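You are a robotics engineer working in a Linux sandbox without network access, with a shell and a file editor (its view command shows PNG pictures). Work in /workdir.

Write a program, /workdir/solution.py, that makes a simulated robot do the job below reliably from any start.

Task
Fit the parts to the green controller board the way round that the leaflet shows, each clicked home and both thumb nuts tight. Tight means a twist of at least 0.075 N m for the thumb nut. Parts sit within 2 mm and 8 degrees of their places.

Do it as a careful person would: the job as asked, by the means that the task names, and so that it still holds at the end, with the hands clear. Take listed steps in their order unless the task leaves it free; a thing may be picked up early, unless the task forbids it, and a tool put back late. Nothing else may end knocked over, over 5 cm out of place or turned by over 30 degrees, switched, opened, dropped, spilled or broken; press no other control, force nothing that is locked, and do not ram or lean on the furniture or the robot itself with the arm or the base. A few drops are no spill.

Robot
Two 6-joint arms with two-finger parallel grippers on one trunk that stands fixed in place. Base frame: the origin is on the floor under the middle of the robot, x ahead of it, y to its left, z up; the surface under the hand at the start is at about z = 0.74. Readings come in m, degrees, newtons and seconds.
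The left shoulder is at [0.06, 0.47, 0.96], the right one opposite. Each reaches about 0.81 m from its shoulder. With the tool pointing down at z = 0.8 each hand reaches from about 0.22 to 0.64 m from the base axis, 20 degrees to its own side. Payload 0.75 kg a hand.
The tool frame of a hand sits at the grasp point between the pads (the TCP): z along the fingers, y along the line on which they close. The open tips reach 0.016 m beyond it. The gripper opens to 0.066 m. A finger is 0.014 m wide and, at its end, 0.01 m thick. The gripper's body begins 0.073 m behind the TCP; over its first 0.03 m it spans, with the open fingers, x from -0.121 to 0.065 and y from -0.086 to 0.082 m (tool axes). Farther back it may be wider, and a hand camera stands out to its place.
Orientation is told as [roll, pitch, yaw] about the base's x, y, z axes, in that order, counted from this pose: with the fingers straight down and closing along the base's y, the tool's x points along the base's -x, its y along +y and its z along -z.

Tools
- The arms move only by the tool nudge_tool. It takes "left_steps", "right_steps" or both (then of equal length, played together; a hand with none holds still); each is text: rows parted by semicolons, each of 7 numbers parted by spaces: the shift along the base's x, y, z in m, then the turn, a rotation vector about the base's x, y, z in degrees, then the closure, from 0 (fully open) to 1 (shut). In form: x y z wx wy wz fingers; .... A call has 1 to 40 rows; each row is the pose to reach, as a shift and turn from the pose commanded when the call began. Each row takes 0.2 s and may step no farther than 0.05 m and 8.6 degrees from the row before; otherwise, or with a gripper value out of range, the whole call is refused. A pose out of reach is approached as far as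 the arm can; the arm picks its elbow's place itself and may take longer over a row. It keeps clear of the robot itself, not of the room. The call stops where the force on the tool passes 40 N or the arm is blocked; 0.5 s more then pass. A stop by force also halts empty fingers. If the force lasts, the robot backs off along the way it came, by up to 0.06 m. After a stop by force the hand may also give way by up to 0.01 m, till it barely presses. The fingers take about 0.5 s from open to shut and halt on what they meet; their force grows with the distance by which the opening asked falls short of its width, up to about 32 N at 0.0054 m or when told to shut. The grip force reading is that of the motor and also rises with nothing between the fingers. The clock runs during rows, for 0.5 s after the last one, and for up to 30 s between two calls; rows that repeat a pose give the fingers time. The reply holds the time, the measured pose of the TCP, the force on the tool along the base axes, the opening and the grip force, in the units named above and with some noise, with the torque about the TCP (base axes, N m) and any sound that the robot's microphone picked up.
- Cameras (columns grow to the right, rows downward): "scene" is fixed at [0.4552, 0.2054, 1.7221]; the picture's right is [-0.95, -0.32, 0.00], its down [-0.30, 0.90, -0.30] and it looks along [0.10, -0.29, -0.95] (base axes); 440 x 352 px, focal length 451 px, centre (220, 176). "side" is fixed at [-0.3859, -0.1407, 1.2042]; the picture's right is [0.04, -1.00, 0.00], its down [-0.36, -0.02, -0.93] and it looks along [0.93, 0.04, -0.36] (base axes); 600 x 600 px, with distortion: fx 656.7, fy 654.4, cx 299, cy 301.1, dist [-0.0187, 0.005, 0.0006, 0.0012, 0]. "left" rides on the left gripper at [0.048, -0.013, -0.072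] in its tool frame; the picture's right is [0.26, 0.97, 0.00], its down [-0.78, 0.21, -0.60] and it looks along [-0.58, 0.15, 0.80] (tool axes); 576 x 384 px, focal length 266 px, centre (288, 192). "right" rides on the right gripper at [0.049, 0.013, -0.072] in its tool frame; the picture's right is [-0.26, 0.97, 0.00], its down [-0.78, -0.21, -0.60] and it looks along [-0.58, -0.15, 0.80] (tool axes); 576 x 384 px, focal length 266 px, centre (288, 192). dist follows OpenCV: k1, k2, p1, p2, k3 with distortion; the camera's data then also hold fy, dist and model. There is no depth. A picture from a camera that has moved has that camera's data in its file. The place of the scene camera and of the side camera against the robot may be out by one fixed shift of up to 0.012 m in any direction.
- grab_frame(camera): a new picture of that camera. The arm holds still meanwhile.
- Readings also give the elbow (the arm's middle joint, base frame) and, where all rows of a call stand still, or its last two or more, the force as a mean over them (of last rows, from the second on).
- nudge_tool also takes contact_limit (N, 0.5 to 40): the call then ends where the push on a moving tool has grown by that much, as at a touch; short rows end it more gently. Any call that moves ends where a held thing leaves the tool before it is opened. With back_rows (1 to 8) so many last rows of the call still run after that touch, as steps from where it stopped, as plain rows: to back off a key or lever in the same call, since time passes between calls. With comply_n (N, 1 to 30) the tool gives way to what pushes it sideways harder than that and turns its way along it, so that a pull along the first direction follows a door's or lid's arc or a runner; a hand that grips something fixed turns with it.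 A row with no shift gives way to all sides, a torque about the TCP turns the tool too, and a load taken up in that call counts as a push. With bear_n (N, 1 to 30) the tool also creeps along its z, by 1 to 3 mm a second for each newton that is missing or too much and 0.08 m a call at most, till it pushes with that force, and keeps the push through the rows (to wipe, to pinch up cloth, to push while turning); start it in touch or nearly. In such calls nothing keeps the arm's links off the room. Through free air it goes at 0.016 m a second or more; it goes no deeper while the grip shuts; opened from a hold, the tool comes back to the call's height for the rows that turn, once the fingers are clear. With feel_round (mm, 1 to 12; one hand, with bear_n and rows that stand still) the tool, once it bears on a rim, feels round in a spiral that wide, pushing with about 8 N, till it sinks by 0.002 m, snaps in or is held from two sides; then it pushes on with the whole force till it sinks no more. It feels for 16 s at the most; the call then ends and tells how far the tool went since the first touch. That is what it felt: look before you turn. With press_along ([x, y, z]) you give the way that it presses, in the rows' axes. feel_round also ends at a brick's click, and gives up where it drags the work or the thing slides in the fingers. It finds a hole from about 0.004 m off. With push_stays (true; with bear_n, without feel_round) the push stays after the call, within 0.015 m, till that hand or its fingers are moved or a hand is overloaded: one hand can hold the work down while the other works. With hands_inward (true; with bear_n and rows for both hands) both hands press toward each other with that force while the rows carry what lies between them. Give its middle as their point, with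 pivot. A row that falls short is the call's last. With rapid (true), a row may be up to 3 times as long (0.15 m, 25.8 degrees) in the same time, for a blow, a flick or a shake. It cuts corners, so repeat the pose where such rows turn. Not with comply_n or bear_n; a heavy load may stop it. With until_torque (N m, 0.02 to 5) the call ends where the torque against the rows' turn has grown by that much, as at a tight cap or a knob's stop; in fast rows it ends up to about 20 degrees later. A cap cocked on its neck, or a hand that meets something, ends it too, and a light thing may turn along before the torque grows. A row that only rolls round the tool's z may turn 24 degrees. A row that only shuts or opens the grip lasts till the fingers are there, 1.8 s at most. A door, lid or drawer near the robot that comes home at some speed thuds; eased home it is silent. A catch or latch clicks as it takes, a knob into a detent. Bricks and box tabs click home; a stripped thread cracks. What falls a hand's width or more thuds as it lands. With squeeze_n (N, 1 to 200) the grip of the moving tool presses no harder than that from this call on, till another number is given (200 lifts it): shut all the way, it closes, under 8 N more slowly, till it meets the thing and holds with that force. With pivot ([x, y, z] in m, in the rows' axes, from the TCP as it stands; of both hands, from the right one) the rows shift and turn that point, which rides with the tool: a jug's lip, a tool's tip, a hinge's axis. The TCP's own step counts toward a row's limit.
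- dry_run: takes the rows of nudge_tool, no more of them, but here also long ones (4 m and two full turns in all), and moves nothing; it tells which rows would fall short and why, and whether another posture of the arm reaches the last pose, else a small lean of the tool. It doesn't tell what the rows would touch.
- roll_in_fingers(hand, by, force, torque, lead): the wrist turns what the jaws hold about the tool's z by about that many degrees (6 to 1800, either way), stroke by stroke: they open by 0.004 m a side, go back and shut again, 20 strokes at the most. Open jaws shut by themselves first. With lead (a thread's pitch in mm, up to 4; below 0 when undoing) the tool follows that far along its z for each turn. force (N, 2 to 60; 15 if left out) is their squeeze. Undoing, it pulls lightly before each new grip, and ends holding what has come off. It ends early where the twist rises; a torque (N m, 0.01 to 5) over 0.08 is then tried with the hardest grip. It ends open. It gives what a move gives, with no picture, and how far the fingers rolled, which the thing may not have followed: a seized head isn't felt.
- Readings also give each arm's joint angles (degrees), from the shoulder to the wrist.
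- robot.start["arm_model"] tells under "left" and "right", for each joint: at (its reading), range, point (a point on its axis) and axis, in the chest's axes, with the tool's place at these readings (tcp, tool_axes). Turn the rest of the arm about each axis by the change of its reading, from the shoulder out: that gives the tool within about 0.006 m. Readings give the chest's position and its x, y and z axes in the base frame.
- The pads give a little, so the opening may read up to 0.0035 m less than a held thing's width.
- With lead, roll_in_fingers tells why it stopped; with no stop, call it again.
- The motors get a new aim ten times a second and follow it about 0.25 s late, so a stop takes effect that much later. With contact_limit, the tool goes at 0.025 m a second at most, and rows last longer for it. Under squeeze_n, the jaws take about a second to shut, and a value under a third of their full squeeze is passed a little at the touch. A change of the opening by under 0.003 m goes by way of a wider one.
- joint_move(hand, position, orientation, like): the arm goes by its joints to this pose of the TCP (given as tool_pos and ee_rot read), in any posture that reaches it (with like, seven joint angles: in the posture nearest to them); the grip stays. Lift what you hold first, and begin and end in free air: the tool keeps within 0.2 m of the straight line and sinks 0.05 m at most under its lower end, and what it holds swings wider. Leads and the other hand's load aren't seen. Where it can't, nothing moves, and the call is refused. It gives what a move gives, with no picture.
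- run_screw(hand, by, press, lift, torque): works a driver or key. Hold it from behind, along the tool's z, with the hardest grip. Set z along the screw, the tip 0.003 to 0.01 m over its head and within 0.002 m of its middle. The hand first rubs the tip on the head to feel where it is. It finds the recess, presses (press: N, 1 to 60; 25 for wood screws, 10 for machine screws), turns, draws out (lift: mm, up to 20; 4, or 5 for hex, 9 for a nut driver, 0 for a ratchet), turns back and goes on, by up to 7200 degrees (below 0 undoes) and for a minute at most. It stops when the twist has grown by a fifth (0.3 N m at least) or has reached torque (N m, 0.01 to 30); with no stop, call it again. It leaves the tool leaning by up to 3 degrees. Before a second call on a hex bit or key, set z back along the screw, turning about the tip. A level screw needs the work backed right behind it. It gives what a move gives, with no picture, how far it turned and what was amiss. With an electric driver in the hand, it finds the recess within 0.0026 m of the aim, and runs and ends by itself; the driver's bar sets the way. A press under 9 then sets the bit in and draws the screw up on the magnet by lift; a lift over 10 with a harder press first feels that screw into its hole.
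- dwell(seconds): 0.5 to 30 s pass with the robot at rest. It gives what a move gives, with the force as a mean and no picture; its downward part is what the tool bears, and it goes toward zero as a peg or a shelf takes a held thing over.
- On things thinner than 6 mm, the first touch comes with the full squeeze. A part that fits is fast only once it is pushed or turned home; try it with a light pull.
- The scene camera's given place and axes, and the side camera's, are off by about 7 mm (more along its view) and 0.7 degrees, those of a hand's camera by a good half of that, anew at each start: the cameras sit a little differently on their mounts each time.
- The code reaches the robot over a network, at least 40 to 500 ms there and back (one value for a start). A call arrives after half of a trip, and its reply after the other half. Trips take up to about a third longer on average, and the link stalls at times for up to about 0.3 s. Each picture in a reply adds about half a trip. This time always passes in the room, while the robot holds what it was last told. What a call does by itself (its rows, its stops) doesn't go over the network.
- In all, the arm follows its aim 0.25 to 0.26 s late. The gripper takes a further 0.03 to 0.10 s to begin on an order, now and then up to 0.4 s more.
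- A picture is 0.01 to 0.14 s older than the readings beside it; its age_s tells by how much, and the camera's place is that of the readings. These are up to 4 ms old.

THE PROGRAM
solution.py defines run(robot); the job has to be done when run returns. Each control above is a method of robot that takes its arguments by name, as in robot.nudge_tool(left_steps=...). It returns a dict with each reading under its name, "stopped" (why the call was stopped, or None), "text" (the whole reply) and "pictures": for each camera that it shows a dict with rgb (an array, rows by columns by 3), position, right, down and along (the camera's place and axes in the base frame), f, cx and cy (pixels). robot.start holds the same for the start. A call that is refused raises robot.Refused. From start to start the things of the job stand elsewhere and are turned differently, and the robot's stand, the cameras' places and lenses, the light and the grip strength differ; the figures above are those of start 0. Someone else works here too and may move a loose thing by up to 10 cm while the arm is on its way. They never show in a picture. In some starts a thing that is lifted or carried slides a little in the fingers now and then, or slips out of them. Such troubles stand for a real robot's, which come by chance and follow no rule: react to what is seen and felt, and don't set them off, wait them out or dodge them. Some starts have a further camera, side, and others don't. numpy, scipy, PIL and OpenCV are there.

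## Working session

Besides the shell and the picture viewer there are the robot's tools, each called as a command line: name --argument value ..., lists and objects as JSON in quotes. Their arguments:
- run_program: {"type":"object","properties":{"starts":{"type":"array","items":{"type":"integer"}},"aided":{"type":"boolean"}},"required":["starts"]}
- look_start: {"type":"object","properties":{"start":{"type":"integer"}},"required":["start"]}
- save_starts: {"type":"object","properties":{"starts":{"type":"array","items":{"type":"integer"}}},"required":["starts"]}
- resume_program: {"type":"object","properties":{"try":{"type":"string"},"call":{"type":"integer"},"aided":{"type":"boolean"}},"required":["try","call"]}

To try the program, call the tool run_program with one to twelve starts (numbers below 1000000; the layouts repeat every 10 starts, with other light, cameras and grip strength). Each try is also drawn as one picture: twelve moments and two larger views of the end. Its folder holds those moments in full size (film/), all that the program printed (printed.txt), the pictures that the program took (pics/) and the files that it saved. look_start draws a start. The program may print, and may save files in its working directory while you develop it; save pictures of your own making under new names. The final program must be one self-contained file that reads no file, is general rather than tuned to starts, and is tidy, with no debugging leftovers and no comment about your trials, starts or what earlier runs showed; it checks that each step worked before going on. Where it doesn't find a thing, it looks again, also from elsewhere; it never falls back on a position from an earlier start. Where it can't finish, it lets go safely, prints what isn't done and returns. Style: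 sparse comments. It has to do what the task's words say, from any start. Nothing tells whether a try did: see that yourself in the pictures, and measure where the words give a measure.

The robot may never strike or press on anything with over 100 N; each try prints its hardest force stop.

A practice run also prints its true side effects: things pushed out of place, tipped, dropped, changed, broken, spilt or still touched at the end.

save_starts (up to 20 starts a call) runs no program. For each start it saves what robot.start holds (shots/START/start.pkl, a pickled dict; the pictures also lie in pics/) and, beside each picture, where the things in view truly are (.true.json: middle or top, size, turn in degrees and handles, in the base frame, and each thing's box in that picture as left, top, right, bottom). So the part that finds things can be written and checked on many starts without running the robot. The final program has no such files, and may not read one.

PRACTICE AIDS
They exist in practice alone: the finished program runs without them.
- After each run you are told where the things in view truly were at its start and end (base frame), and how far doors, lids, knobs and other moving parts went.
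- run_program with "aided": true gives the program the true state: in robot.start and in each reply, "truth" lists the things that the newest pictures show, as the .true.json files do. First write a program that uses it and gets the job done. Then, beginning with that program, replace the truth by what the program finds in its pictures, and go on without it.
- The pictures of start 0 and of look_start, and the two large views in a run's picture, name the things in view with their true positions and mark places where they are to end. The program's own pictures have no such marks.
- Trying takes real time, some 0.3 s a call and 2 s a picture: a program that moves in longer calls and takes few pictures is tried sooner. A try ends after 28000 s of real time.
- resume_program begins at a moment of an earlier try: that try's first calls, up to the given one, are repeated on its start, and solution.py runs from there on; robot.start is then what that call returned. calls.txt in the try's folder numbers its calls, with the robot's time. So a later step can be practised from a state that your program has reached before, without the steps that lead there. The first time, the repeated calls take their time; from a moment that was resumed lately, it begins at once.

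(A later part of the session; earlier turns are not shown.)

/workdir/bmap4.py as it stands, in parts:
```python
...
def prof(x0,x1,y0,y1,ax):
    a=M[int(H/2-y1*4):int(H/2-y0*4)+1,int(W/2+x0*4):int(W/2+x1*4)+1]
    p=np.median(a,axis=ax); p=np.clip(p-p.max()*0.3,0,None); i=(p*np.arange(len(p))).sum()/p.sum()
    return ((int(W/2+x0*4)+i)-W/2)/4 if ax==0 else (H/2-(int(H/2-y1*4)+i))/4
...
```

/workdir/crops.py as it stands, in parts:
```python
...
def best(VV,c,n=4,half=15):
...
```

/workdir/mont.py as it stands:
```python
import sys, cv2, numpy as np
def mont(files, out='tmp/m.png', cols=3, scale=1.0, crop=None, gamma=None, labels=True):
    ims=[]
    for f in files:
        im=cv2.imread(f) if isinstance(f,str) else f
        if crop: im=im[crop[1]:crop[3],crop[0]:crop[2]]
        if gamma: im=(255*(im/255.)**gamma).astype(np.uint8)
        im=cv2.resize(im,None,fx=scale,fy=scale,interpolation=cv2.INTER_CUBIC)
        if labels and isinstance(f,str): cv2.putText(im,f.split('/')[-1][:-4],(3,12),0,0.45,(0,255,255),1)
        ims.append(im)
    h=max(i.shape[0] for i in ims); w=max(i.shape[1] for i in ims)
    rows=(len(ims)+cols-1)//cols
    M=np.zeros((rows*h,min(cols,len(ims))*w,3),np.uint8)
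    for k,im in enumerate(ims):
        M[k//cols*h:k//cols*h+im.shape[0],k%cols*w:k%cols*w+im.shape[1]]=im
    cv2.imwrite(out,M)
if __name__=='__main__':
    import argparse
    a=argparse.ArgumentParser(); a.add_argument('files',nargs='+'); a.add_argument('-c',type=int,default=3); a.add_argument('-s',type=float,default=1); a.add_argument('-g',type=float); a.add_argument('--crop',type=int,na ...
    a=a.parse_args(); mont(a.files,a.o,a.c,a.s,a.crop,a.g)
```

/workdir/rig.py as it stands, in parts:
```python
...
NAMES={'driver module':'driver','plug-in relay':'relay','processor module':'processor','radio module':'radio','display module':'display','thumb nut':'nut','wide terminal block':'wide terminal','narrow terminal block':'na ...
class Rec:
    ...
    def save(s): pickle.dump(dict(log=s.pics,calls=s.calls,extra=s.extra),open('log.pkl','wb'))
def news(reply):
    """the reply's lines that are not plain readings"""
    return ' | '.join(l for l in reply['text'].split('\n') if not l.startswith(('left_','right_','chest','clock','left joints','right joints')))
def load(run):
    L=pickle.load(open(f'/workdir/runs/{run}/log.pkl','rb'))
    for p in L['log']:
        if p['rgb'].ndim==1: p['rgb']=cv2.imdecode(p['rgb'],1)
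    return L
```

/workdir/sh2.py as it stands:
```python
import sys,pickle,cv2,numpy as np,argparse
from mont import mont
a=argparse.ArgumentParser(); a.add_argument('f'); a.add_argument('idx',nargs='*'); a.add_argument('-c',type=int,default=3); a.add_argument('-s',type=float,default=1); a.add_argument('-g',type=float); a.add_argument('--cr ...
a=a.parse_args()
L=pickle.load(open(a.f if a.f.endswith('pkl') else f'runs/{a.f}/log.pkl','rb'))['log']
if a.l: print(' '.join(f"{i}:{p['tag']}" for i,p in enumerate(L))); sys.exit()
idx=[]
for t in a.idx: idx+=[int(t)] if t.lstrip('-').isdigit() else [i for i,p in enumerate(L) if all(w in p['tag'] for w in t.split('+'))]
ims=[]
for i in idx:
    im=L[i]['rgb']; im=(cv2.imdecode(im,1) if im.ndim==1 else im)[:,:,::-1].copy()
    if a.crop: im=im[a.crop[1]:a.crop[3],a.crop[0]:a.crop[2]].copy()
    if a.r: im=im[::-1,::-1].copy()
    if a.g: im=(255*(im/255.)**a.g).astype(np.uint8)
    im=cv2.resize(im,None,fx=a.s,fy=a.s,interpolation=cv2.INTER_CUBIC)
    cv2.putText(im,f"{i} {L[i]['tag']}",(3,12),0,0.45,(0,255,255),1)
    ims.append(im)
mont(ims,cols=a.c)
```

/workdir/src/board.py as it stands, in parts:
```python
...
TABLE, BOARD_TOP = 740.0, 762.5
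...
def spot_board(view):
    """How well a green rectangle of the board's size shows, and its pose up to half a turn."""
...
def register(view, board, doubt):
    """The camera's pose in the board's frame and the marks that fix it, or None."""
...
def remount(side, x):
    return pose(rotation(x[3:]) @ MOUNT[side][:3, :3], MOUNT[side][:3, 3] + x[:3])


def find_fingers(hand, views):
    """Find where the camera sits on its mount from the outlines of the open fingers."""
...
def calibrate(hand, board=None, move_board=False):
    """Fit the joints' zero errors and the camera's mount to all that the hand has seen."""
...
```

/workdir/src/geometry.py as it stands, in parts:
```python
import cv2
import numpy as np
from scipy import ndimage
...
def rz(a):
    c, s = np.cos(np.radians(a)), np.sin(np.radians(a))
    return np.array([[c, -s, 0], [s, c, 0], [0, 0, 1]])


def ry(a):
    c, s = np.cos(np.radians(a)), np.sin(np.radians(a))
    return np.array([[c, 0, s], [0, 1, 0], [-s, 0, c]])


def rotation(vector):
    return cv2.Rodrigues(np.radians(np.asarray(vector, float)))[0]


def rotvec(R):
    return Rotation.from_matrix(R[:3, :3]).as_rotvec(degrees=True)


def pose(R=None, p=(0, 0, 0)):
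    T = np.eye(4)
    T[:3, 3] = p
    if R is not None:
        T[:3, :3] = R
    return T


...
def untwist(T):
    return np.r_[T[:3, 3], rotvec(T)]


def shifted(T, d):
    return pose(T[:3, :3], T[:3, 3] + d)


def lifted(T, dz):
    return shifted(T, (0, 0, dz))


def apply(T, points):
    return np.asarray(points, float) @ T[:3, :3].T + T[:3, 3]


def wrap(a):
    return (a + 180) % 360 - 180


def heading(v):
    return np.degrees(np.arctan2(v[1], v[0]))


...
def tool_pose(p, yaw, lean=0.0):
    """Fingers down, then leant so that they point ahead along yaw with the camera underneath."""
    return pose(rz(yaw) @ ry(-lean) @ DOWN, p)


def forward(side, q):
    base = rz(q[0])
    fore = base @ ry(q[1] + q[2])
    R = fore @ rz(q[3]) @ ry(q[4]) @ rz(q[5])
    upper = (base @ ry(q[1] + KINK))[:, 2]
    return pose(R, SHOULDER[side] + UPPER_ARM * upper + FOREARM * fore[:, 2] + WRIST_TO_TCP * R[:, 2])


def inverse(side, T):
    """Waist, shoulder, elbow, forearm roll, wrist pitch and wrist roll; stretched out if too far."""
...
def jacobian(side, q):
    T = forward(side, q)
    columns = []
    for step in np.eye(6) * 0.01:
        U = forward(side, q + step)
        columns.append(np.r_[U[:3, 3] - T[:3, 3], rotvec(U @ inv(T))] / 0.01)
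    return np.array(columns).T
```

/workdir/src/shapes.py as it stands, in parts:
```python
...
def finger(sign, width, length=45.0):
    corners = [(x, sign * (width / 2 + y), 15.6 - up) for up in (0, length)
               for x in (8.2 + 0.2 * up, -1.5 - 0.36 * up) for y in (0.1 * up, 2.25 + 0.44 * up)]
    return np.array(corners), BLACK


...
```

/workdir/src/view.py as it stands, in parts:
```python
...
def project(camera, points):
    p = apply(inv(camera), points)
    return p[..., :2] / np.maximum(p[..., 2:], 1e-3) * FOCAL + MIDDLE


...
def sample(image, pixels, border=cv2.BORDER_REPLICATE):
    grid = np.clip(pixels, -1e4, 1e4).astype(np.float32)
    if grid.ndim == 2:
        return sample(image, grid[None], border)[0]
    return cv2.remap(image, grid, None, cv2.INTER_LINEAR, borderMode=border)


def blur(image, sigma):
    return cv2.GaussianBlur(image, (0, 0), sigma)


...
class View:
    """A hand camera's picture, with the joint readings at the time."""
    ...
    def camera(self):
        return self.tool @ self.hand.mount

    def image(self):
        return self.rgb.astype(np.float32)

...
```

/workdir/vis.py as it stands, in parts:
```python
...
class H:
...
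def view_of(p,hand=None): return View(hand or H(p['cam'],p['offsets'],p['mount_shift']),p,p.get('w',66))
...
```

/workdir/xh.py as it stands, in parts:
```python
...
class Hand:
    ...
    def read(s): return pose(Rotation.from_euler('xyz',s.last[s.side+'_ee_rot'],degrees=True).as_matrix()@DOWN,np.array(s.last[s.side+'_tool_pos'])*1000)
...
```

```bash
cd /workdir; cat > src/hand.py <<'E'
from board import *

OPEN = 66.0
JOINT_RANGE = np.array([[-120, -60, 22, -85, 14, -170], [120, 69, 160, 85, 122, 170]])
STIFFNESS = np.array([3, 6, 6, 1, 3, 0.5])  # N m a degree


class Setback(Exception):
    """A step did not work as planned."""


class Hand:
    """One arm with its gripper and camera. Poses are true ones, unless called command or reading."""

    def __init__(self, robot, side):
        self.robot, self.side, self.reply = robot, side, robot.start
        self.offsets, self.mount_shift, self.sightings = np.zeros(6), np.zeros(6), []
        self.closure, self.way = 0.0, np.ones(6)
        self.take_stock()

    def take_stock(self):
        self.command, self.aim = self.reading, self.joints

    @property
    def reading(self):
        turn = Rotation.from_euler('xyz', self.reply[self.side + '_ee_rot'], degrees=True).as_matrix()
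        return pose(turn @ DOWN, np.array(self.reply[self.side + '_tool_pos']) * 1000)

    @property
    def joints(self):
        return inverse(self.side, self.reading)

    @property
    def tool(self):
        return self.pose_at(self.joints)

    @property
    def mount(self):
        return remount(self.side, self.mount_shift)

    @property
    def width(self):
        return self.reply[self.side + '_gripper_width'] * 1000

    @property
    def force(self):
        return np.array(self.reply.get(self.side + '_mean force', self.reply[self.side + '_force']))

    def heard(self, *sounds):
        lines = [line for line in self.reply['text'].splitlines() if line.startswith('heard')]
        return any(sound in line for sound in sounds for line in lines)

    def pose_at(self, q):
        return forward(self.side, q + self.offsets)

    def solve(self, T):
        return inverse(self.side, T) - self.offsets

    def reaches(self, T):
        q = self.solve(T)
        return bool(np.all(q > JOINT_RANGE[0]) and np.all(q < JOINT_RANGE[1]))

    def outward(self, point):
        d = (point - SHOULDER[self.side]) * (1, 1, 0)
        return d / norm(d)

    def lead(self, q):
        """How far each joint's command must lead it to overcome friction on the way to q."""
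        self.way = np.where(np.abs(q - self.aim) > 0.02, np.sign(q - self.aim), self.way)
        self.aim = q
        span = norm((forward(self.side, q)[:3, 3] - SHOULDER[self.side])[:2])
        return np.where(self.way > 0, (0.12, -0.25, 0.1, 0.15, 0.15, 0.15),
                        (-0.12, -min(0.3 + 0.0045 * span, 2.9), -0.65, -0.15, -0.2, -0.15))

    def rows(self, commands):
        return ';'.join(' '.join('%.6f' % v for v in (*(T - self.command)[:3, 3] / 1000,
                                                      *rotvec(T @ inv(self.command)), self.closure))
                        for T in commands)

    def send(self, commands, **options):
        for first in range(0, len(commands), 40):
            batch = commands[first:first + 40]
            self.reply = self.robot.nudge_tool(**{self.side + '_steps': self.rows(batch)}, **options)
            self.command = batch[-1]
            if self.reply['stopped'] or 'out of reach' in self.reply['text']:
                self.take_stock()
                raise Setback('the arm stopped short: %s' % (self.reply['stopped'] or 'out of reach'))

    def jump(self, q):
        """Go by the robot's own joint move, which also tells exactly where the command is."""
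        command = forward(self.side, q)
        angles = Rotation.from_matrix(command[:3, :3] @ DOWN).as_euler('xyz', degrees=True)
        self.reply = self.robot.joint_move(hand=self.side, position=list(command[:3, 3] / 1000),
                                           orientation=list(angles))
        self.take_stock()
        if self.reply['stopped']:
            raise Setback('the arm stopped short: %s' % self.reply['stopped'])
        self.command = command

    def sweep(self, aims, push=0.0, hold=0, **options):
        """Turn the joints through the aims, pushing down with push newtons at the end."""
        commands, a = [], inverse(self.side, self.command)
        for q in aims:
            b = q + self.lead(q)
            if push:
                b -= np.degrees(jacobian(self.side, q)[2]) / 1000 * push / STIFFNESS
            fine = [forward(self.side, joints) for joints in np.linspace(a, b, 11)]
            steps = np.array([untwist(inv(A) @ B) for A, B in zip(fine, fine[1:])])
            count = int(10 * max(norm(steps[:, :3], axis=1).max() / 42, norm(steps[:, 3:], axis=1).max() / 8)) + 1
            commands += [forward(self.side, joints) for joints in np.linspace(a, b, count + 1)[1:]]
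            a = b
        self.send(commands + commands[-1:] * hold, **options)

    def straight(self, A, B, pace=15):
        """Joint aims along the straight way from pose A to pose B."""
        shift, turn = (B - A)[:3, 3], rotvec(B @ inv(A))
        count = int(max(norm(shift) / pace, norm(turn) / 6)) + 1
        shares = np.r_[[0.1 / count] if norm(shift) > 8 else [], np.arange(1, count + 1) / count]
        return [self.solve(pose(rotation(turn * s) @ A[:3, :3], A[:3, 3] + shift * s)) for s in shares]

    def line(self, T, pace=15, **options):
        self.sweep(self.straight(self.pose_at(self.aim), T, pace), **options)

    def rise(self, height):
        self.line(lifted(self.pose_at(self.aim), height))

    def descend(self, T, heights, tolerance=0.5):
        """Come down on T in steps. The wrist, which has little friction, takes up the sideways error."""
        trim, free = np.zeros(6), [1, 3, 4]
        for step, height in enumerate([*heights, 0, 0, 0, 0, 0]):
            goal = lifted(T, height)
            q = self.solve(goal) + trim
            if -0.15 < q[1] - self.aim[1] < 0 < self.way[1]:
                q[1] = self.aim[1]
            self.sweep([q], hold=1)
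            error = (goal - self.tool)[:3, 3]
            if step >= len(heights) and norm(error * (1, 1, 0.6)) < tolerance:
                break
            J = jacobian(self.side, q)[:3, free]
            trim[free] = np.clip(trim[free] + 0.75 * np.linalg.solve(J.T @ J + 0.3 * np.eye(3), J.T @ error), -1.5, 1.5)
        return error

    def grip(self, width, **options):
        self.closure = float(np.clip(1 - width / OPEN, 0, 1))
        self.send([self.command] * 3, **options)

    def look(self):
        return View(self, self.robot.grab_frame(camera=self.side)['pictures'][self.side], self.width)
E
cat > src/scene.py <<'E'
from hand import *

CRUISE, HIGH = 865.0, 1060.0
LEAFLET_LEAN = rotation((-27, 0, 0))
SIGHT = ry(-20)[:, 2]


def box_skin(low, high, step):
    axes = [np.linspace(a, b, int((b - a) / step) + 2) for a, b in zip(low, high)]
    points = np.stack(np.meshgrid(*axes), -1).reshape(-1, 3)
    return points[((points == low) | (points == high)).any(1)]


BODY = np.vstack([box_skin(*corners, step) for *corners, step in (
    ((-35, -86, -100), (45, 86, -73), 14), ((-121, -38, -130), (65, 38, -73), 14),
    ((-35, -35, -240), (35, 35, -140), 35))])


def finger_points(width):
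    ends = np.array([finger(sign, width, 88)[0].reshape(2, 4, 3) for sign in (1, -1)])
    return np.linspace(ends[:, 0], ends[:, 1], 18).reshape(-1, 3)


class Part:
    def __init__(self, name, T, score=0.0):
        self.name, self.shape, self.T, self.score = name, SHAPES[name], T, score

    @property
    def centre(self):
        return apply(self.T, self.shape.centre)


class Scene:
    """What is known of the room, and moves that keep clear of it."""

    def __init__(self, robot):
        self.hands = [Hand(robot, side) for side in ('left', 'right')]
        self.board = self.leaflet = self.active = None
        self.loose, self.fitted = [], []

    def boxes(self, skip=None):
        boxes = [(pose(), (-2000, -2000, 0), (2000, 2000, TABLE)), (pose(), (-200, -600, 0), (160, 600, 912))]
        if self.board is not None:
            boxes += [(self.board, (-120, -78, -30), (120, 78, -18)), (self.board, (-110, -68, -30), (110, 68, 2))]
            boxes += [(self.board, (x - 3, y - 3, 0), (x + 3, y + 3, 19)) for x, y in ((29, -2), (95, -2), (78, -48))]
            boxes.append(self.leaflet)
        return boxes + [(part.T, part.shape.low, part.shape.high) for part in self.loose + self.fitted
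                        if part is not skip]

    def gauge(self, skip=None):
        """A function that tells how far some points keep from everything but skip."""
        frames, lows, highs = (np.array(column, float) for column in zip(*self.boxes(skip)))
        frames = inv(frames)
        turns = frames[:, :3, :3].transpose(1, 0, 2).reshape(-1, 3)
        origins = (frames[:, :3, 3] - (lows + highs) / 2).T[..., None]
        halves = (highs - lows).T[..., None] / 2

        def gap(points):
            off = np.abs((turns @ points.T).reshape(3, len(frames), -1) + origins) - halves
            return (np.sqrt((off.clip(0) ** 2).sum(0)) + off.max(0).clip(None, 0)).min()
        return gap

    def raised(self, hand, T, z):
        U = lifted(T, max(0, z - T[2, 3]))
        for _ in range(60):
            if hand.reaches(U):
                break
            U = shifted(U, -4 * hand.outward(U[:3, 3]))
        return hand.solve(U)

    def tucked(self, hand, T, z):
        out = hand.outward(T[:3, 3])
        return hand.solve(tool_pose(SHOULDER[hand.side] * (1, 1, 0) + 330 * out + (0, 0, z), heading(out)))

    def route(self, hand, T, skip=None):
        """Joint aims that take the hand to T over everything."""
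        A, gap = hand.pose_at(hand.aim), self.gauge(skip)
        points = np.vstack([BODY, finger_points(hand.width)])
        ends = [hand.aim, hand.solve(T)]
        room = min(12, *(gap(apply(hand.pose_at(q), points)) - 2 for q in ends))
        low = [] if norm((T - A)[:3, 3]) > 60 or norm(rotvec(T @ inv(A))) > 25 else [[]]
        over = [[self.raised(hand, U, z) for U in (A, T)] for z in (CRUISE, 930, HIGH)]
        around = [[over[0][0], self.tucked(hand, A, z), self.tucked(hand, T, z), over[0][1]] for z in (950, HIGH)]
        for between in low + over + around:
            way = [ends[0], *between, ends[1]]
            if all(gap(apply(hand.pose_at(q), points)) > room for a, b in zip(way, way[1:])
                   for q in np.linspace(a, b, int(np.abs(b - a).max() / 5) + 2)):
                return way[1:]
        raise Setback('no clear way')

    def travel(self, hand, T, skip=None, hold=2):
        if self.active not in (None, hand):
            self.park(self.active)
        self.active = hand
        hand.sweep(self.route(hand, T, skip), hold=hold)

    def rest_pose(self, hand):
        return tool_pose(SHOULDER[hand.side] * (1, 1, 0) + (300, 0, HIGH), 0)

    def park(self, hand):
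        T = self.rest_pose(hand)
        hand.sweep([*self.route(hand, hand.pose_at(self.tucked(hand, hand.tool, HIGH))), hand.solve(T)])
        self.active = None

    def viewpoint(self, hand, point, distance, spins=(0, 45, -45, 90, -90), leans=(0, 15, 30, 45, -20), floor=0):
        """A pose from which the hand's camera sees the point clear of the fingers, or None."""
        gap, points = self.gauge(), np.vstack([BODY, finger_points(OPEN)])
        for stretch in (1, 1.25, 1.6, 2):
            for lean in leans:
                for spin in spins:
                    R = tool_pose((0, 0, 0), heading(hand.outward(point)), lean)[:3, :3] @ rz(spin)
                    T = pose(R, point - R @ (hand.mount[:3, 3] + distance * stretch * SIGHT))
                    T = lifted(T, max(0, floor - T[2, 3]))
                    if hand.reaches(T) and gap(apply(T, points)) > 16:
                        return T
        return None

    def look_at(self, hand, point, distance, **choices):
        T = self.viewpoint(hand, point, distance, **choices)
        if T is None:
            return None
        self.travel(hand, T)
        return hand.look()
E
cat > src/survey.py <<'E'
from scene import *


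def leaflet_frame(offset, yaw):
    return pose(rz(yaw) @ LEAFLET_LEAN, (0, offset, TABLE - BOARD_TOP))


def find_leaflet(views, board):
    """The leaflet as a box: the leaning plane behind the board on which the pictures agree best."""
    def texture(view):
        logs, clear = np.log(view.image().mean(2) + 10), cv2.erode(view.clear(), np.ones((9, 9)))
        detail = blur(logs, 1.5) - blur(logs * clear, 7) / (blur(clear, 7) + 1e-6)
        return np.tanh(detail * 5) * clear

    textures = [(inv(board) @ view.camera, texture(view)) for view in views]
    u, v = np.meshgrid(np.arange(-420, 421, 6.0), np.arange(40, 280, 6.0))

    def agreement(offset, yaw):
        points = apply(leaflet_frame(offset, yaw), np.dstack([u, 0 * u, v]))
        seen = np.array([sample(image, project(camera, points), cv2.BORDER_CONSTANT) for camera, image in textures])
        return (seen.sum(0) ** 2 - (seen ** 2).sum(0)).sum(0), (seen ** 2).sum() * (len(seen) - 1)

    def score(plane):
        shared, energy = agreement(*plane)
        return shared.sum() / (energy + 100)

    plane = max(((offset, yaw) for offset in range(60, 220, 6) for yaw in range(-28, 29, 4)), key=score)
    for step in (2, 0.7):
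        plane = max(((plane[0] + step * i, plane[1] + step * j / 2) for i in range(-2, 3) for j in range(-2, 3)),
                    key=score)
    return plane, score(plane), agreement(*plane)[0]


class Surveyor(Scene):
    def wake(self):
        """Lift both hands clear and find their fingers in their pictures."""
        for attempt in range(4):
            for hand in self.hands:
                if norm((hand.tool - self.rest_pose(hand))[:3, 3]) > 40:
                    try:
                        hand.jump(hand.solve(self.rest_pose(hand)))
                    except (hand.robot.Refused, Setback):
                        pass
        for hand in self.hands:
            hand.grip(OPEN)

    def scan(self, hand, turn, span=400):
        yaw = turn if hand.side == 'right' else -turn
        self.travel(hand, tool_pose(SHOULDER[hand.side] * (1, 1, 0) + rz(yaw) @ (span, 0, HIGH), yaw))
        return hand.look()

    def find_board(self):
        views = {hand: [self.scan(hand, turn) for turn in (10, 35, 60)] for hand in self.hands}
        for hand in self.hands:
            if not find_fingers(hand, views[hand]):
                print('fingers?', hand.side)
        spots = sorted((spot_board(view) for hand in self.hands for view in views[hand]), key=lambda s: -s[0])
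        for score, board in spots:
            hand = min(self.hands, key=lambda hand: norm(board[:3, 3] - SHOULDER[hand.side]))
            view = self.look_at(hand, board[:3, 3], 330, floor=HIGH, spins=(0,), leans=(0, -10, 10, 20))
            score, board = spot_board(view)
            print('spot', score, board[:3, 3])
            if score > 0.5 and self.study_board(hand, board):
                self.main = hand
                self.helper = self.hands[1 - self.hands.index(hand)]
                return
        raise Setback('the board was not found')

    def study_board(self, hand, board):
        if board[:2, 1] @ board[:2, 3] < 0:
            board = board @ pose(rz(180))
        self.board, self.leaflet = board, (board @ leaflet_frame(20, 0), (-450, 0, 0), (450, 100, 300))
        view = self.look_at(hand, apply(board, (0, -10, 0)), 215)
        score, seen = spot_board(view)
        for turn in (0, 180):
            found = register(view, seen @ pose(rz(turn)), 12)
            if found:
                break
        else:
            return False
        hand.sightings = [(view.joints, found[1])]
        self.board = calibrate(hand, seen @ pose(rz(turn)), True)
        self.leaflet = (self.board @ leaflet_frame(55, 0), (-450, 0, 0), (450, 100, 300))
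        views = [view]
        back = heading(self.board[:3, 1])
        for x, y, distance, yaw, lean in ((50, 0, 200, 0, 0), (-30, 0, 220, 10, 10), (70, -20, 150, -60, 0),
                                          (-50, -10, 160, 40, 25), (40, -30, 150, 90, -12), (0, -20, 140, -20, 10)):
            point = apply(self.board, (x, y, 0))
            spin = wrap(heading(hand.outward(point)) - back - yaw)
            view = self.look_at(hand, point, distance, spins=(spin, spin / 2), leans=(lean, lean + 12, lean + 25))
            found = view and register(view, self.board, 8 if len(hand.sightings) < 3 else 4)
            print('view', view is not None, bool(found) and len(found[1][0]))
            if found:
                views.append(view)
                hand.sightings.append((view.joints, found[1]))
                self.board = calibrate(hand, self.board, True)
        self.board_views = views
        return len(views) >= 4
E
cat > tmp/l1.py <<'E'
import sys; sys.path.insert(0,'/workdir')
from vis import *
from survey import *
L=load('011_start4'); h=H('left',L['log'][-1]['offsets'],L['log'][-1]['mount_shift'])
V=[view_of(p,h) for p in L['log'][:6]]
for vs in (V,V[:3],V[3:]):
    t=time.time(); pl,sc,prof=find_leaflet(vs,L['extra']['board']); print(pl,sc,time.time()-t); print(prof[:140].reshape(-1,4).sum(1).round())
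E
python tmp/l1.py
```

```text
(166.0, 17.3) 0.27987278 2.3253331184387207
[  0.   0.   0.   0.   0.   0.   0.   0.   4.  -0.  27.  32.  31.  38.  66. 138. 270. 205. 173. 159.  91.  91. 147.  65.   1.   0.   0.  -3.  -1.  -2.  -1.  -1.  -0.   0.   0.]
(170.7, 17.65) 0.41483554 1.2513978481292725
[  0.   0.   0.   0.   0.   0.   0.   0.   1.   0.  21.  28.  32.  32.  50. 116. 125.  81.  49.  41.  26.  29.  30.  17.   0.   0.   0.   0.   0.   0.   0.   0.   0.   0.   0.]
(154.0, 3.35) 0.04620651 1.243016242980957
[ 0.  0.  0.  0.  0.  0.  0.  0.  0.  0.  0.  0.  0.  0.  1.  3.  7. 10.  3.  0.  0.  0.  0. -1. -3. -2.  2.  6.  7.  0.  0.  0.  0.  0.  0.]
```

```bash
cd /workdir; cat > solution.py <<'E'
import sys; sys.path.insert(0,'/workdir')
from rig import *
from survey import *
def table_pose(t):
    sh=SHAPES[NAMES[t['name']]]; R=rz(t['yaw']); p=np.array(t['centre'])*1000-R@sh.centre; p[2]=740; return pose(R,p)
def main(R):
    S=Surveyor(R); R.hands={h.side:h for h in S.hands}
    R.tag='find'; S.wake(); S.find_board(); A,B=S.main,S.helper
    print(A.side,A.offsets,A.mount_shift,S.board[:3,3],heading(S.board[:3,0])); R.extra['board']=S.board; R.extra['main']=A.side
    pl,sc,prof=find_leaflet(S.board_views,S.board); print('leaflet',pl,sc)
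    S.leaflet=(S.board@leaflet_frame(*pl),(-450,0,0),(450,100,300))
    R.tag='survey'
    for x,y in ((190,-10),(190,-170),(0,-130),(0,-230),(-190,-170),(-190,-10)):
        if S.look_at(A,apply(S.board,(x,y,-10)),250,leans=(-10,0,15,30,45)) is None: print('no view',x,y)
    truth={}
    for p in R.pics:
        for t in p['truth']:
            if t['name'] in NAMES: truth[(t['name'],tuple(t['centre']))]=t
    S.loose=[Part(NAMES[t['name']],table_pose(t)) for t in truth.values()]; print(len(S.loose),'parts')
    for part in sorted(S.loose,key=lambda p:heading(A.outward(p.centre))):
        R.tag='close '+part.name
        try:
            S.look_at(A,part.centre,135,spins=(-60,-30,0,30)); S.look_at(A,part.centre,135,spins=(70,40,100))
        except Setback as e: print(part.name,part.centre,e)
    R.tag='helper'
    for x,y,lean,spin in ((-60,0,0,0),(-40,20,30,40),(0,0,40,-50)):
        v=S.look_at(B,apply(S.board,(x if A.side=='right' else -x,y,0)),200,leans=(lean,lean+10,lean+20,lean+30),spins=(spin,spin/2,0))
        print('helper',v is not None and norm(v.camera[:3,3]-S.board[:3,3]).round())
    R.extra['hands']={h.side:(h.offsets,h.mount_shift,h.sightings,h.outline) for h in S.hands}
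def run(robot):
    R=Rec(robot)
    try: main(R)
    finally: R.save()
E
```

```text
(no output)
```

run_program --starts '[3,6]' --aided true

```text
start 3: the program crashed; ended at 5 s after 4 calls; force stops 0; side effects: none; picture: runs/012_start3/film.png
truly, at the start (base frame, m): driver module middle [0.516, 0.002, 0.751], turned -172.0 degrees; driver module middle [0.365, -0.158, 0.751], turned 116.0 degrees; driver module middle [0.51, 0.122, 0.751], turned -176.0 degrees; plug-in relay middle [0.31, -0.084, 0.755], turned -23.0 degrees; plug-in relay middle [0.193, -0.32, 0.755], turned -32.0 degrees; processor module middle [0.651, -0.075, 0.747], turned 86.0 degrees; radio module middle [0.274, -0.293, 0.751], turned -55.0 degrees; wide terminal block middle [0.345, -0.254, 0.751], turned -11.0 degrees; narrow terminal block middle [0.303, -0.171, 0.751], turned 22.0 degrees; cartridge fuse middle [0.262, -0.16, 0.751], turned 163.0 degrees; display module middle [0.421, -0.071, 0.748], turned -129.0 degrees; thumb nut middle [0.252, -0.26, 0.746], turned -27.0 degrees; thumb nut middle [0.397, -0.027, 0.746], turned -155.0 degrees; push-on knob middle [0.21, -0.13, 0.748], turned -39.0 degrees; controller leaflet middle [0.563, -0.387, 0.873], turned -144.0 degrees; mailer leaflet middle [0.204, -0.809, 0.873], turned -135.0 degrees
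truly, at the end (base frame, m): driver module middle [0.516, 0.002, 0.751], turned -172.0 degrees; driver module middle [0.365, -0.158, 0.751], turned 116.0 degrees; driver module middle [0.51, 0.122, 0.751], turned -176.0 degrees; plug-in relay middle [0.31, -0.084, 0.755], turned -23.0 degrees; plug-in relay middle [0.193, -0.32, 0.755], turned -32.0 degrees; processor module middle [0.651, -0.075, 0.747], turned 86.0 degrees; radio module middle [0.274, -0.293, 0.751], turned -55.0 degrees; wide terminal block middle [0.345, -0.254, 0.751], turned -11.0 degrees; narrow terminal block middle [0.303, -0.171, 0.751], turned 22.0 degrees; cartridge fuse middle [0.262, -0.16, 0.751], turned 163.0 degrees; display module middle [0.421, -0.071, 0.748], turned -129.0 degrees; thumb nut middle [0.252, -0.26, 0.746], turned -27.0 degrees; thumb nut middle [0.397, -0.027, 0.746], turned -155.0 degrees; push-on knob middle [0.21, -0.13, 0.748], turned -39.0 degrees; controller leaflet middle [0.563, -0.387, 0.873], turned -144.0 degrees; mailer leaflet middle [0.204, -0.809, 0.873], turned -135.0 degrees
Traceback (most recent call last):
  File "solution.py", line 32, in run
    try: main(R)
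         ~~~~^^^
  File "solution.py", line 8, in main
    R.tag='find'; S.wake(); S.find_board(); A,B=S.main,S.helper
                  ~~~~~~^^
  File "/workdir/src/survey.py", line 45, in wake
    hand.grip(OPEN)
    ~~~~~~~~~^^^^^^
  File "/workdir/src/hand.py", line 145, in grip
    self.send([self.command] * 3, **options)
    ~~~~~~~~~^^^^^^^^^^^^^^^^^^^^^^^^^^^^^^^
  File "/workdir/src/hand.py", line 87, in send
    raise Setback('the arm stopped short: %s' % (self.reply['stopped'] or 'out of reach'))
hand.Setback: the arm stopped short: stopped in row 2 (left hand): the arm was blocked (hand on something outside); the commanded pose is now the measured one

start 6: the program ran to its end; ended at 263 s after 108 calls; force stops 0; side effects: none; picture: runs/012_start6/film.png
truly, at the start (base frame, m): driver module middle [0.492, 0.08, 0.751], turned -92.0 degrees; driver module middle [0.646, 0.133, 0.751], turned 119.0 degrees; driver module middle [0.406, -0.036, 0.751], turned 177.0 degrees; plug-in relay middle [0.317, -0.345, 0.755], turned 60.0 degrees; plug-in relay middle [0.285, -0.152, 0.755], turned 147.0 degrees; processor module middle [0.505, -0.076, 0.747], turned -4.0 degrees; radio module middle [0.45, -0.335, 0.751], turned 116.0 degrees; wide terminal block middle [0.475, -0.029, 0.751], turned -27.0 degrees; narrow terminal block middle [0.462, 0.035, 0.751], turned 157.0 degrees; cartridge fuse middle [0.499, -0.291, 0.751], turned -163.0 degrees; display module middle [0.584, 0.074, 0.748], turned -97.0 degrees; thumb nut middle [0.533, -0.033, 0.746], turned 122.0 degrees; thumb nut middle [0.523, 0.124, 0.746], turned 31.0 degrees; push-on knob middle [0.43, -0.122, 0.748], turned 145.0 degrees; controller leaflet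 middle [0.644, -0.352, 0.873], turned -134.0 degrees; brown mailer left inner wall middle [0.156, -0.388, 0.741], turned to -0.0 degrees (shut 90.0, open 0.0)
truly, at the end (base frame, m): driver module middle [0.492, 0.08, 0.751], turned -92.0 degrees; driver module middle [0.646, 0.133, 0.751], turned 119.0 degrees; driver module middle [0.406, -0.036, 0.751], turned 177.0 degrees; plug-in relay middle [0.317, -0.345, 0.755], turned 60.0 degrees; plug-in relay middle [0.285, -0.152, 0.755], turned 147.0 degrees; processor module middle [0.505, -0.076, 0.747], turned -4.0 degrees; radio module middle [0.45, -0.335, 0.751], turned 116.0 degrees; wide terminal block middle [0.475, -0.029, 0.751], turned -27.0 degrees; narrow terminal block middle [0.462, 0.035, 0.751], turned 157.0 degrees; cartridge fuse middle [0.499, -0.291, 0.751], turned -163.0 degrees; display module middle [0.584, 0.074, 0.748], turned -97.0 degrees; thumb nut middle [0.533, -0.033, 0.746], turned 122.0 degrees; thumb nut middle [0.523, 0.124, 0.746], turned 31.0 degrees; push-on knob middle [0.43, -0.122, 0.748], turned 145.0 degrees; controller leaflet middle [0.644, -0.352, 0.873], turned -134.0 degrees; brown mailer left lid wing middle [0.203, -0.545, 0.741], turned to 0.0 degrees (shut 90.0, open 0.0)
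truly, parts that move: brown mailer left inner wall turns from 90 (shut) to 0 (open) degrees: -0 at the start, -0 to -0 on the way, -0 at the end; brown mailer left lid wing turns from 90 (shut) to 0 (open) degrees: 0 at the start, 0 to 0 on the way, 0 at the end; brown mailer left back ear turns from 90 (shut) to 0 (open) degrees: 0 at the start, 0 to 0 on the way, 0 at the end; brown mailer left outer wall turns from 90 (shut) to 0 (open) degrees: -0 at the start, -0 to -0 on the way, -0 at the end
spot 0.7483009099960327 [ 582.73 -149.61  762.5 ]
view True 80
view True 77
view True 37
view True 81
view True 90
view True 83
right [-0.   -0.1   0.2  -1.06  0.05  0.38] [ 2.81  0.69 -5.04  0.18 -0.5  -0.32] [ 584.13 -160.02  762.52] -135.26486633170057
leaflet (84.0, -1.0) 0.1947668
14 parts
helper 325.0
helper 194.0
helper 200.0
```

```bash
cd /workdir; cat runs/012_start3/calls.txt | cut -c1-220; python - <<'E'
from vis import *
L=load('012_start3')
for c in L['calls']: print(c['name'],{k:v for k,v in c['reply'].items() if k.startswith('left') or k=='clock'}, news(c['reply']))
E
```

```text
1 2.2 s joint_move
2 3.1 s joint_move
3 4.3 s nudge_tool
4 5.3 s nudge_tool
joint_move {'clock': 2.2, 'left_tool_pos': [0.3602, 0.4344, 1.0532], 'left_ee_rot': [-1.5, 1.3, -13.0], 'left_force': [4.3, -34.2, 6.1], 'left_ft_torque': [2.21, -0.4, -2.25], 'left_gripper_width': 0.0663, 'left_finger_force': 0.1, 'left_joint angles': [5.8, -9.8, 0.0, 102.2, 1.4, 89.0, -7.2], 'left_elbow': [0.0697, 0.4687, 1.2658]} 
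joint_move {'clock': 3.1, 'left_tool_pos': [0.3598, 0.4349, 1.0531], 'left_ee_rot': [-1.5, 1.2, -13.0], 'left_force': [3.8, -34.7, 6.2], 'left_ft_torque': [2.19, -0.46, -2.31], 'left_gripper_width': 0.0663, 'left_finger_force': 0.1, 'left_joint angles': [5.8, -9.9, 0.0, 102.4, 1.4, 89.0, -7.3], 'left_elbow': [0.0673, 0.4694, 1.2674]} 
nudge_tool {'clock': 4.3, 'left_tool_pos': [0.3598, 0.4353, 1.0531], 'left_ee_rot': [-1.6, 1.2, -13.0], 'left_force': [3.1, -36.4, 6.0], 'left_mean force': [3.56, -35.94, 5.32], 'left_ft_torque': [2.43, -0.48, -2.38], 'left_gripper_width': 0.0663, 'left_finger_force': 0.0, 'left_joint angles': [5.7, -9.9, 0.0, 102.4, 1.4, 89.0, -7.4], 'left_elbow': [0.0673, 0.4694, 1.2674], "left joints allow a turn about the tool's z of": [170.0, -170.0]} 
nudge_tool {'clock': 5.3, 'left_tool_pos': [0.3593, 0.4349, 1.0532], 'left_ee_rot': [-1.6, 1.1, -13.7], 'left_force': [0.0, -0.1, 1.5], 'left_mean force': [3.13, -35.5, 4.28], 'left_ft_torque': [0.13, -0.39, -0.12], 'left_gripper_width': 0.0663, 'left_finger_force': 0.0, 'left_joint angles': [5.8, -10.0, 0.0, 102.5, 1.4, 89.0, -8.0], 'left_elbow': [0.0668, 0.4672, 1.2676]} stops so far: 1 | stopped in row 2 (left hand): the arm was blocked (hand on something outside); the commanded pose is now the measured one
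```

View /workdir/runs/012_start3/film.png

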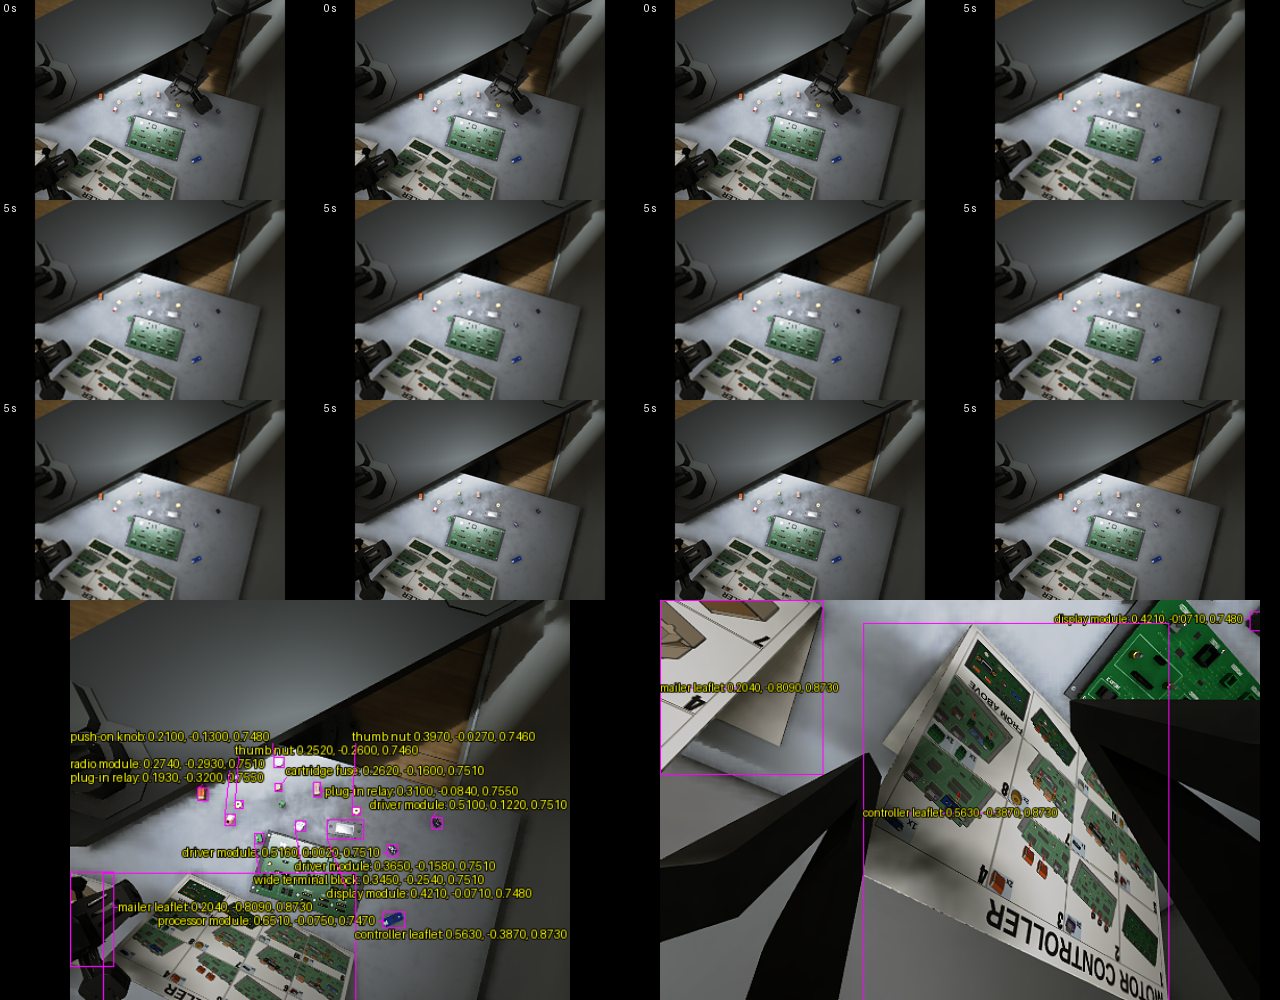

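```bash
cd /workdir
python - <<'E'
s=open('src/scene.py').read()
s=s.replace('''    def rest_pose(self, hand):
        return tool_pose(SHOULDER[hand.side] * (1, 1, 0) + (300, 0, HIGH), 0)
''','''    def perch(self, hand, turn=30, span=220, lean=0):
        """A pose high over everything, with the arm turned inward."""
        yaw = turn if hand.side == 'right' else -turn
        return tool_pose(SHOULDER[hand.side] * (1, 1, 0) + rz(yaw) @ (span, 0, HIGH), yaw, lean)

    def room(self, gap, T, points):
        """How far the points of a tool at T keep from things and from the sides of the bench."""
        points = apply(T, points)
        if self.board is None:
            return gap(points)
        return min(gap(points), BENCH - np.abs(apply(inv(self.board), points)[:, 0]).max())
''')
s=s.replace("CRUISE, HIGH = 865.0, 1060.0","CRUISE, HIGH, BENCH = 865.0, 1060.0, 445.0")
s=s.replace('''        T = self.rest_pose(hand)
        hand.sweep([*self.route(hand, hand.pose_at(self.tucked(hand, hand.tool, HIGH))), hand.solve(T)])
''','''        hand.sweep(self.route(hand, self.perch(hand)))
''')
s=s.replace("if hand.reaches(T) and gap(apply(T, points)) > 16:","if hand.reaches(T) and self.room(gap, T, points) > 16:")
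open('src/scene.py','w').write(s)
s=open('src/survey.py').read()
s=s.replace("self.rest_pose(hand)","self.perch(hand)")
s=s.replace('''    def scan(self, hand, turn, span=400):
        yaw = turn if hand.side == 'right' else -turn
        self.travel(hand, tool_pose(SHOULDER[hand.side] * (1, 1, 0) + rz(yaw) @ (span, 0, HIGH), yaw))
''','''    def scan(self, hand, turn, lean):
        self.travel(hand, self.perch(hand, turn, 350, lean))
''')
s=s.replace("[self.scan(hand, turn) for turn in (10, 35, 60)]","[self.scan(hand, *way) for way in ((30, 10), (45, -10), (60, 10))]")
open('src/survey.py','w').write(s)
s=open('src/hand.py').read()
s=s.replace('''        if self.reply['stopped']:
            raise Setback('the arm stopped short: %s' % self.reply['stopped'])
        self.command = command
''','''        if self.reply['stopped']:
            raise Setback('the arm stopped short: %s' % self.reply['stopped'])
        self.command = command
''')
open('src/hand.py','w').write(s)
E
python sh2.py 012_start6 find survey helper -c 5 -s 0.55 -g 0.7 -r
```

```text
(no output)
```

View /workdir/tmp/m.png

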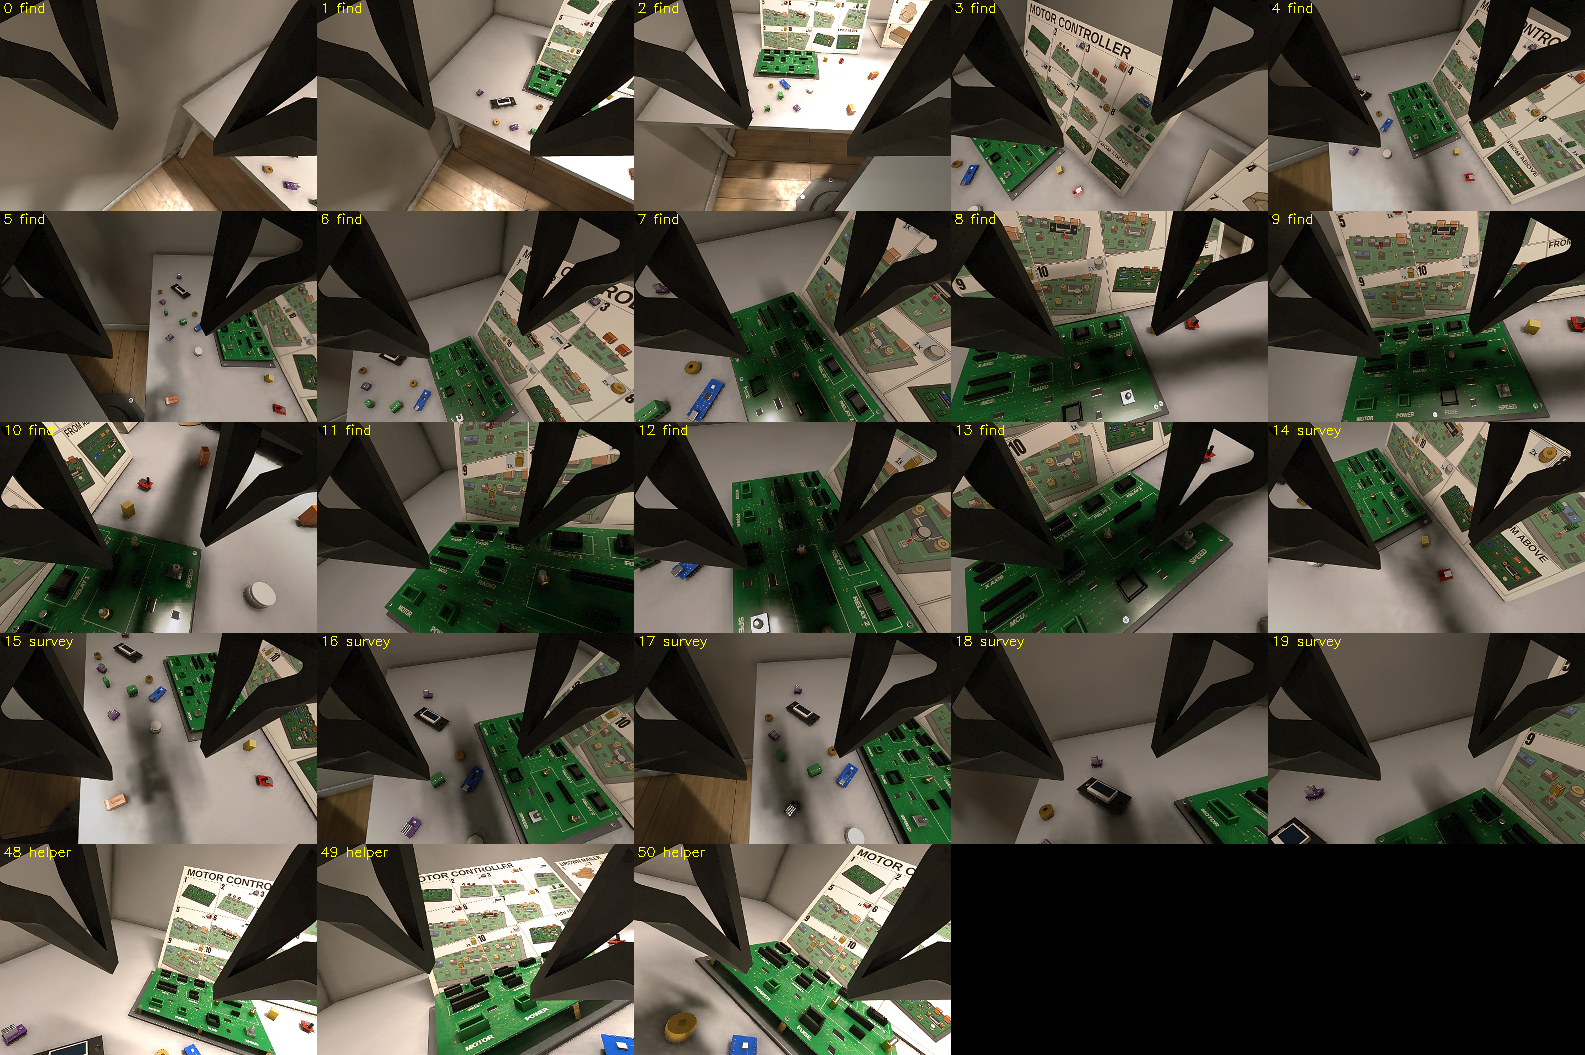

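```bash
cd /workdir; python - <<'E'
s=open('src/scene.py').read()
a=s.index('    def viewpoint('); b=s.index('    def look_at(')
s=s[:a]+'''    def viewpoint(self, hand, point, distance, spins=range(-150, 151, 30), leans=range(-15, 46, 15), floor=0):
        """A pose from which the hand's camera sees the point steeply and clear of the fingers, or None."""
        choices = []
        for lean, spin, aside, stretch in product(leans, spins, (14, 24), (1, 1.2, 1.5, 1.9)):
            R = tool_pose((0, 0, 0), heading(hand.outward(point)), lean)[:3, :3] @ rz(spin)
            sight = ry(-aside)[:, 2]
            T = pose(R, point - R @ (hand.mount[:3, 3] + distance * stretch * sight))
            slant = np.degrees(np.arccos(-(R @ sight)[2]))
            cost = stretch + (max(0, slant - 22) / 25) ** 2 + np.abs(hand.solve(T) - hand.aim).max() / 400
            choices.append((cost + abs(lean) / 200, lifted(T, max(0, floor - T[2, 3]))))
        gap, points = self.gauge(), np.vstack([BODY, finger_points(OPEN)])
        for _, T in sorted(choices, key=lambda choice: choice[0]):
            if hand.reaches(T) and self.room(gap, T, points) > 16:
                return T
        return None

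'''+s[b:]
s=s.replace("SIGHT = ry(-20)[:, 2]\n","")
open('src/scene.py','w').write(s)
s=open('src/geometry.py').read().replace("import cv2\n","from itertools import product\n\nimport cv2\n")
open('src/geometry.py','w').write(s)
s=open('solution.py').read()
s=s.replace(",250,leans=(-10,0,15,30,45))",",250)")
s=s.replace("S.look_at(A,part.centre,135,spins=(-60,-30,0,30)); S.look_at(A,part.centre,135,spins=(70,40,100))","S.look_at(A,part.centre,135); q=A.aim[5]-A.aim[3]; S.look_at(A,part.centre,135,spins=[a for a in range(-150,151,30) if abs(wrap(a-q))>75])")
s=s.replace("for x,y,lean,spin in ((-60,0,0,0),(-40,20,30,40),(0,0,40,-50)):","for x,y,spins in ((-50,-10,(120,150)),(-50,-10,(-30,0,30)),(-30,0,(-120,-150))):")
s=s.replace("200,leans=(lean,lean+10,lean+20,lean+30),spins=(spin,spin/2,0))","200,spins=spins)")
open('solution.py','w').write(s)
s=open('src/survey.py').read()
s=s.replace("            print('view', view is not None, bool(found) and len(found[1][0]))\n","            print(bool(found) and len(found[1][0]), end=' ')\n")
open('src/survey.py','w').write(s)
E
```

```text
(no output)
```

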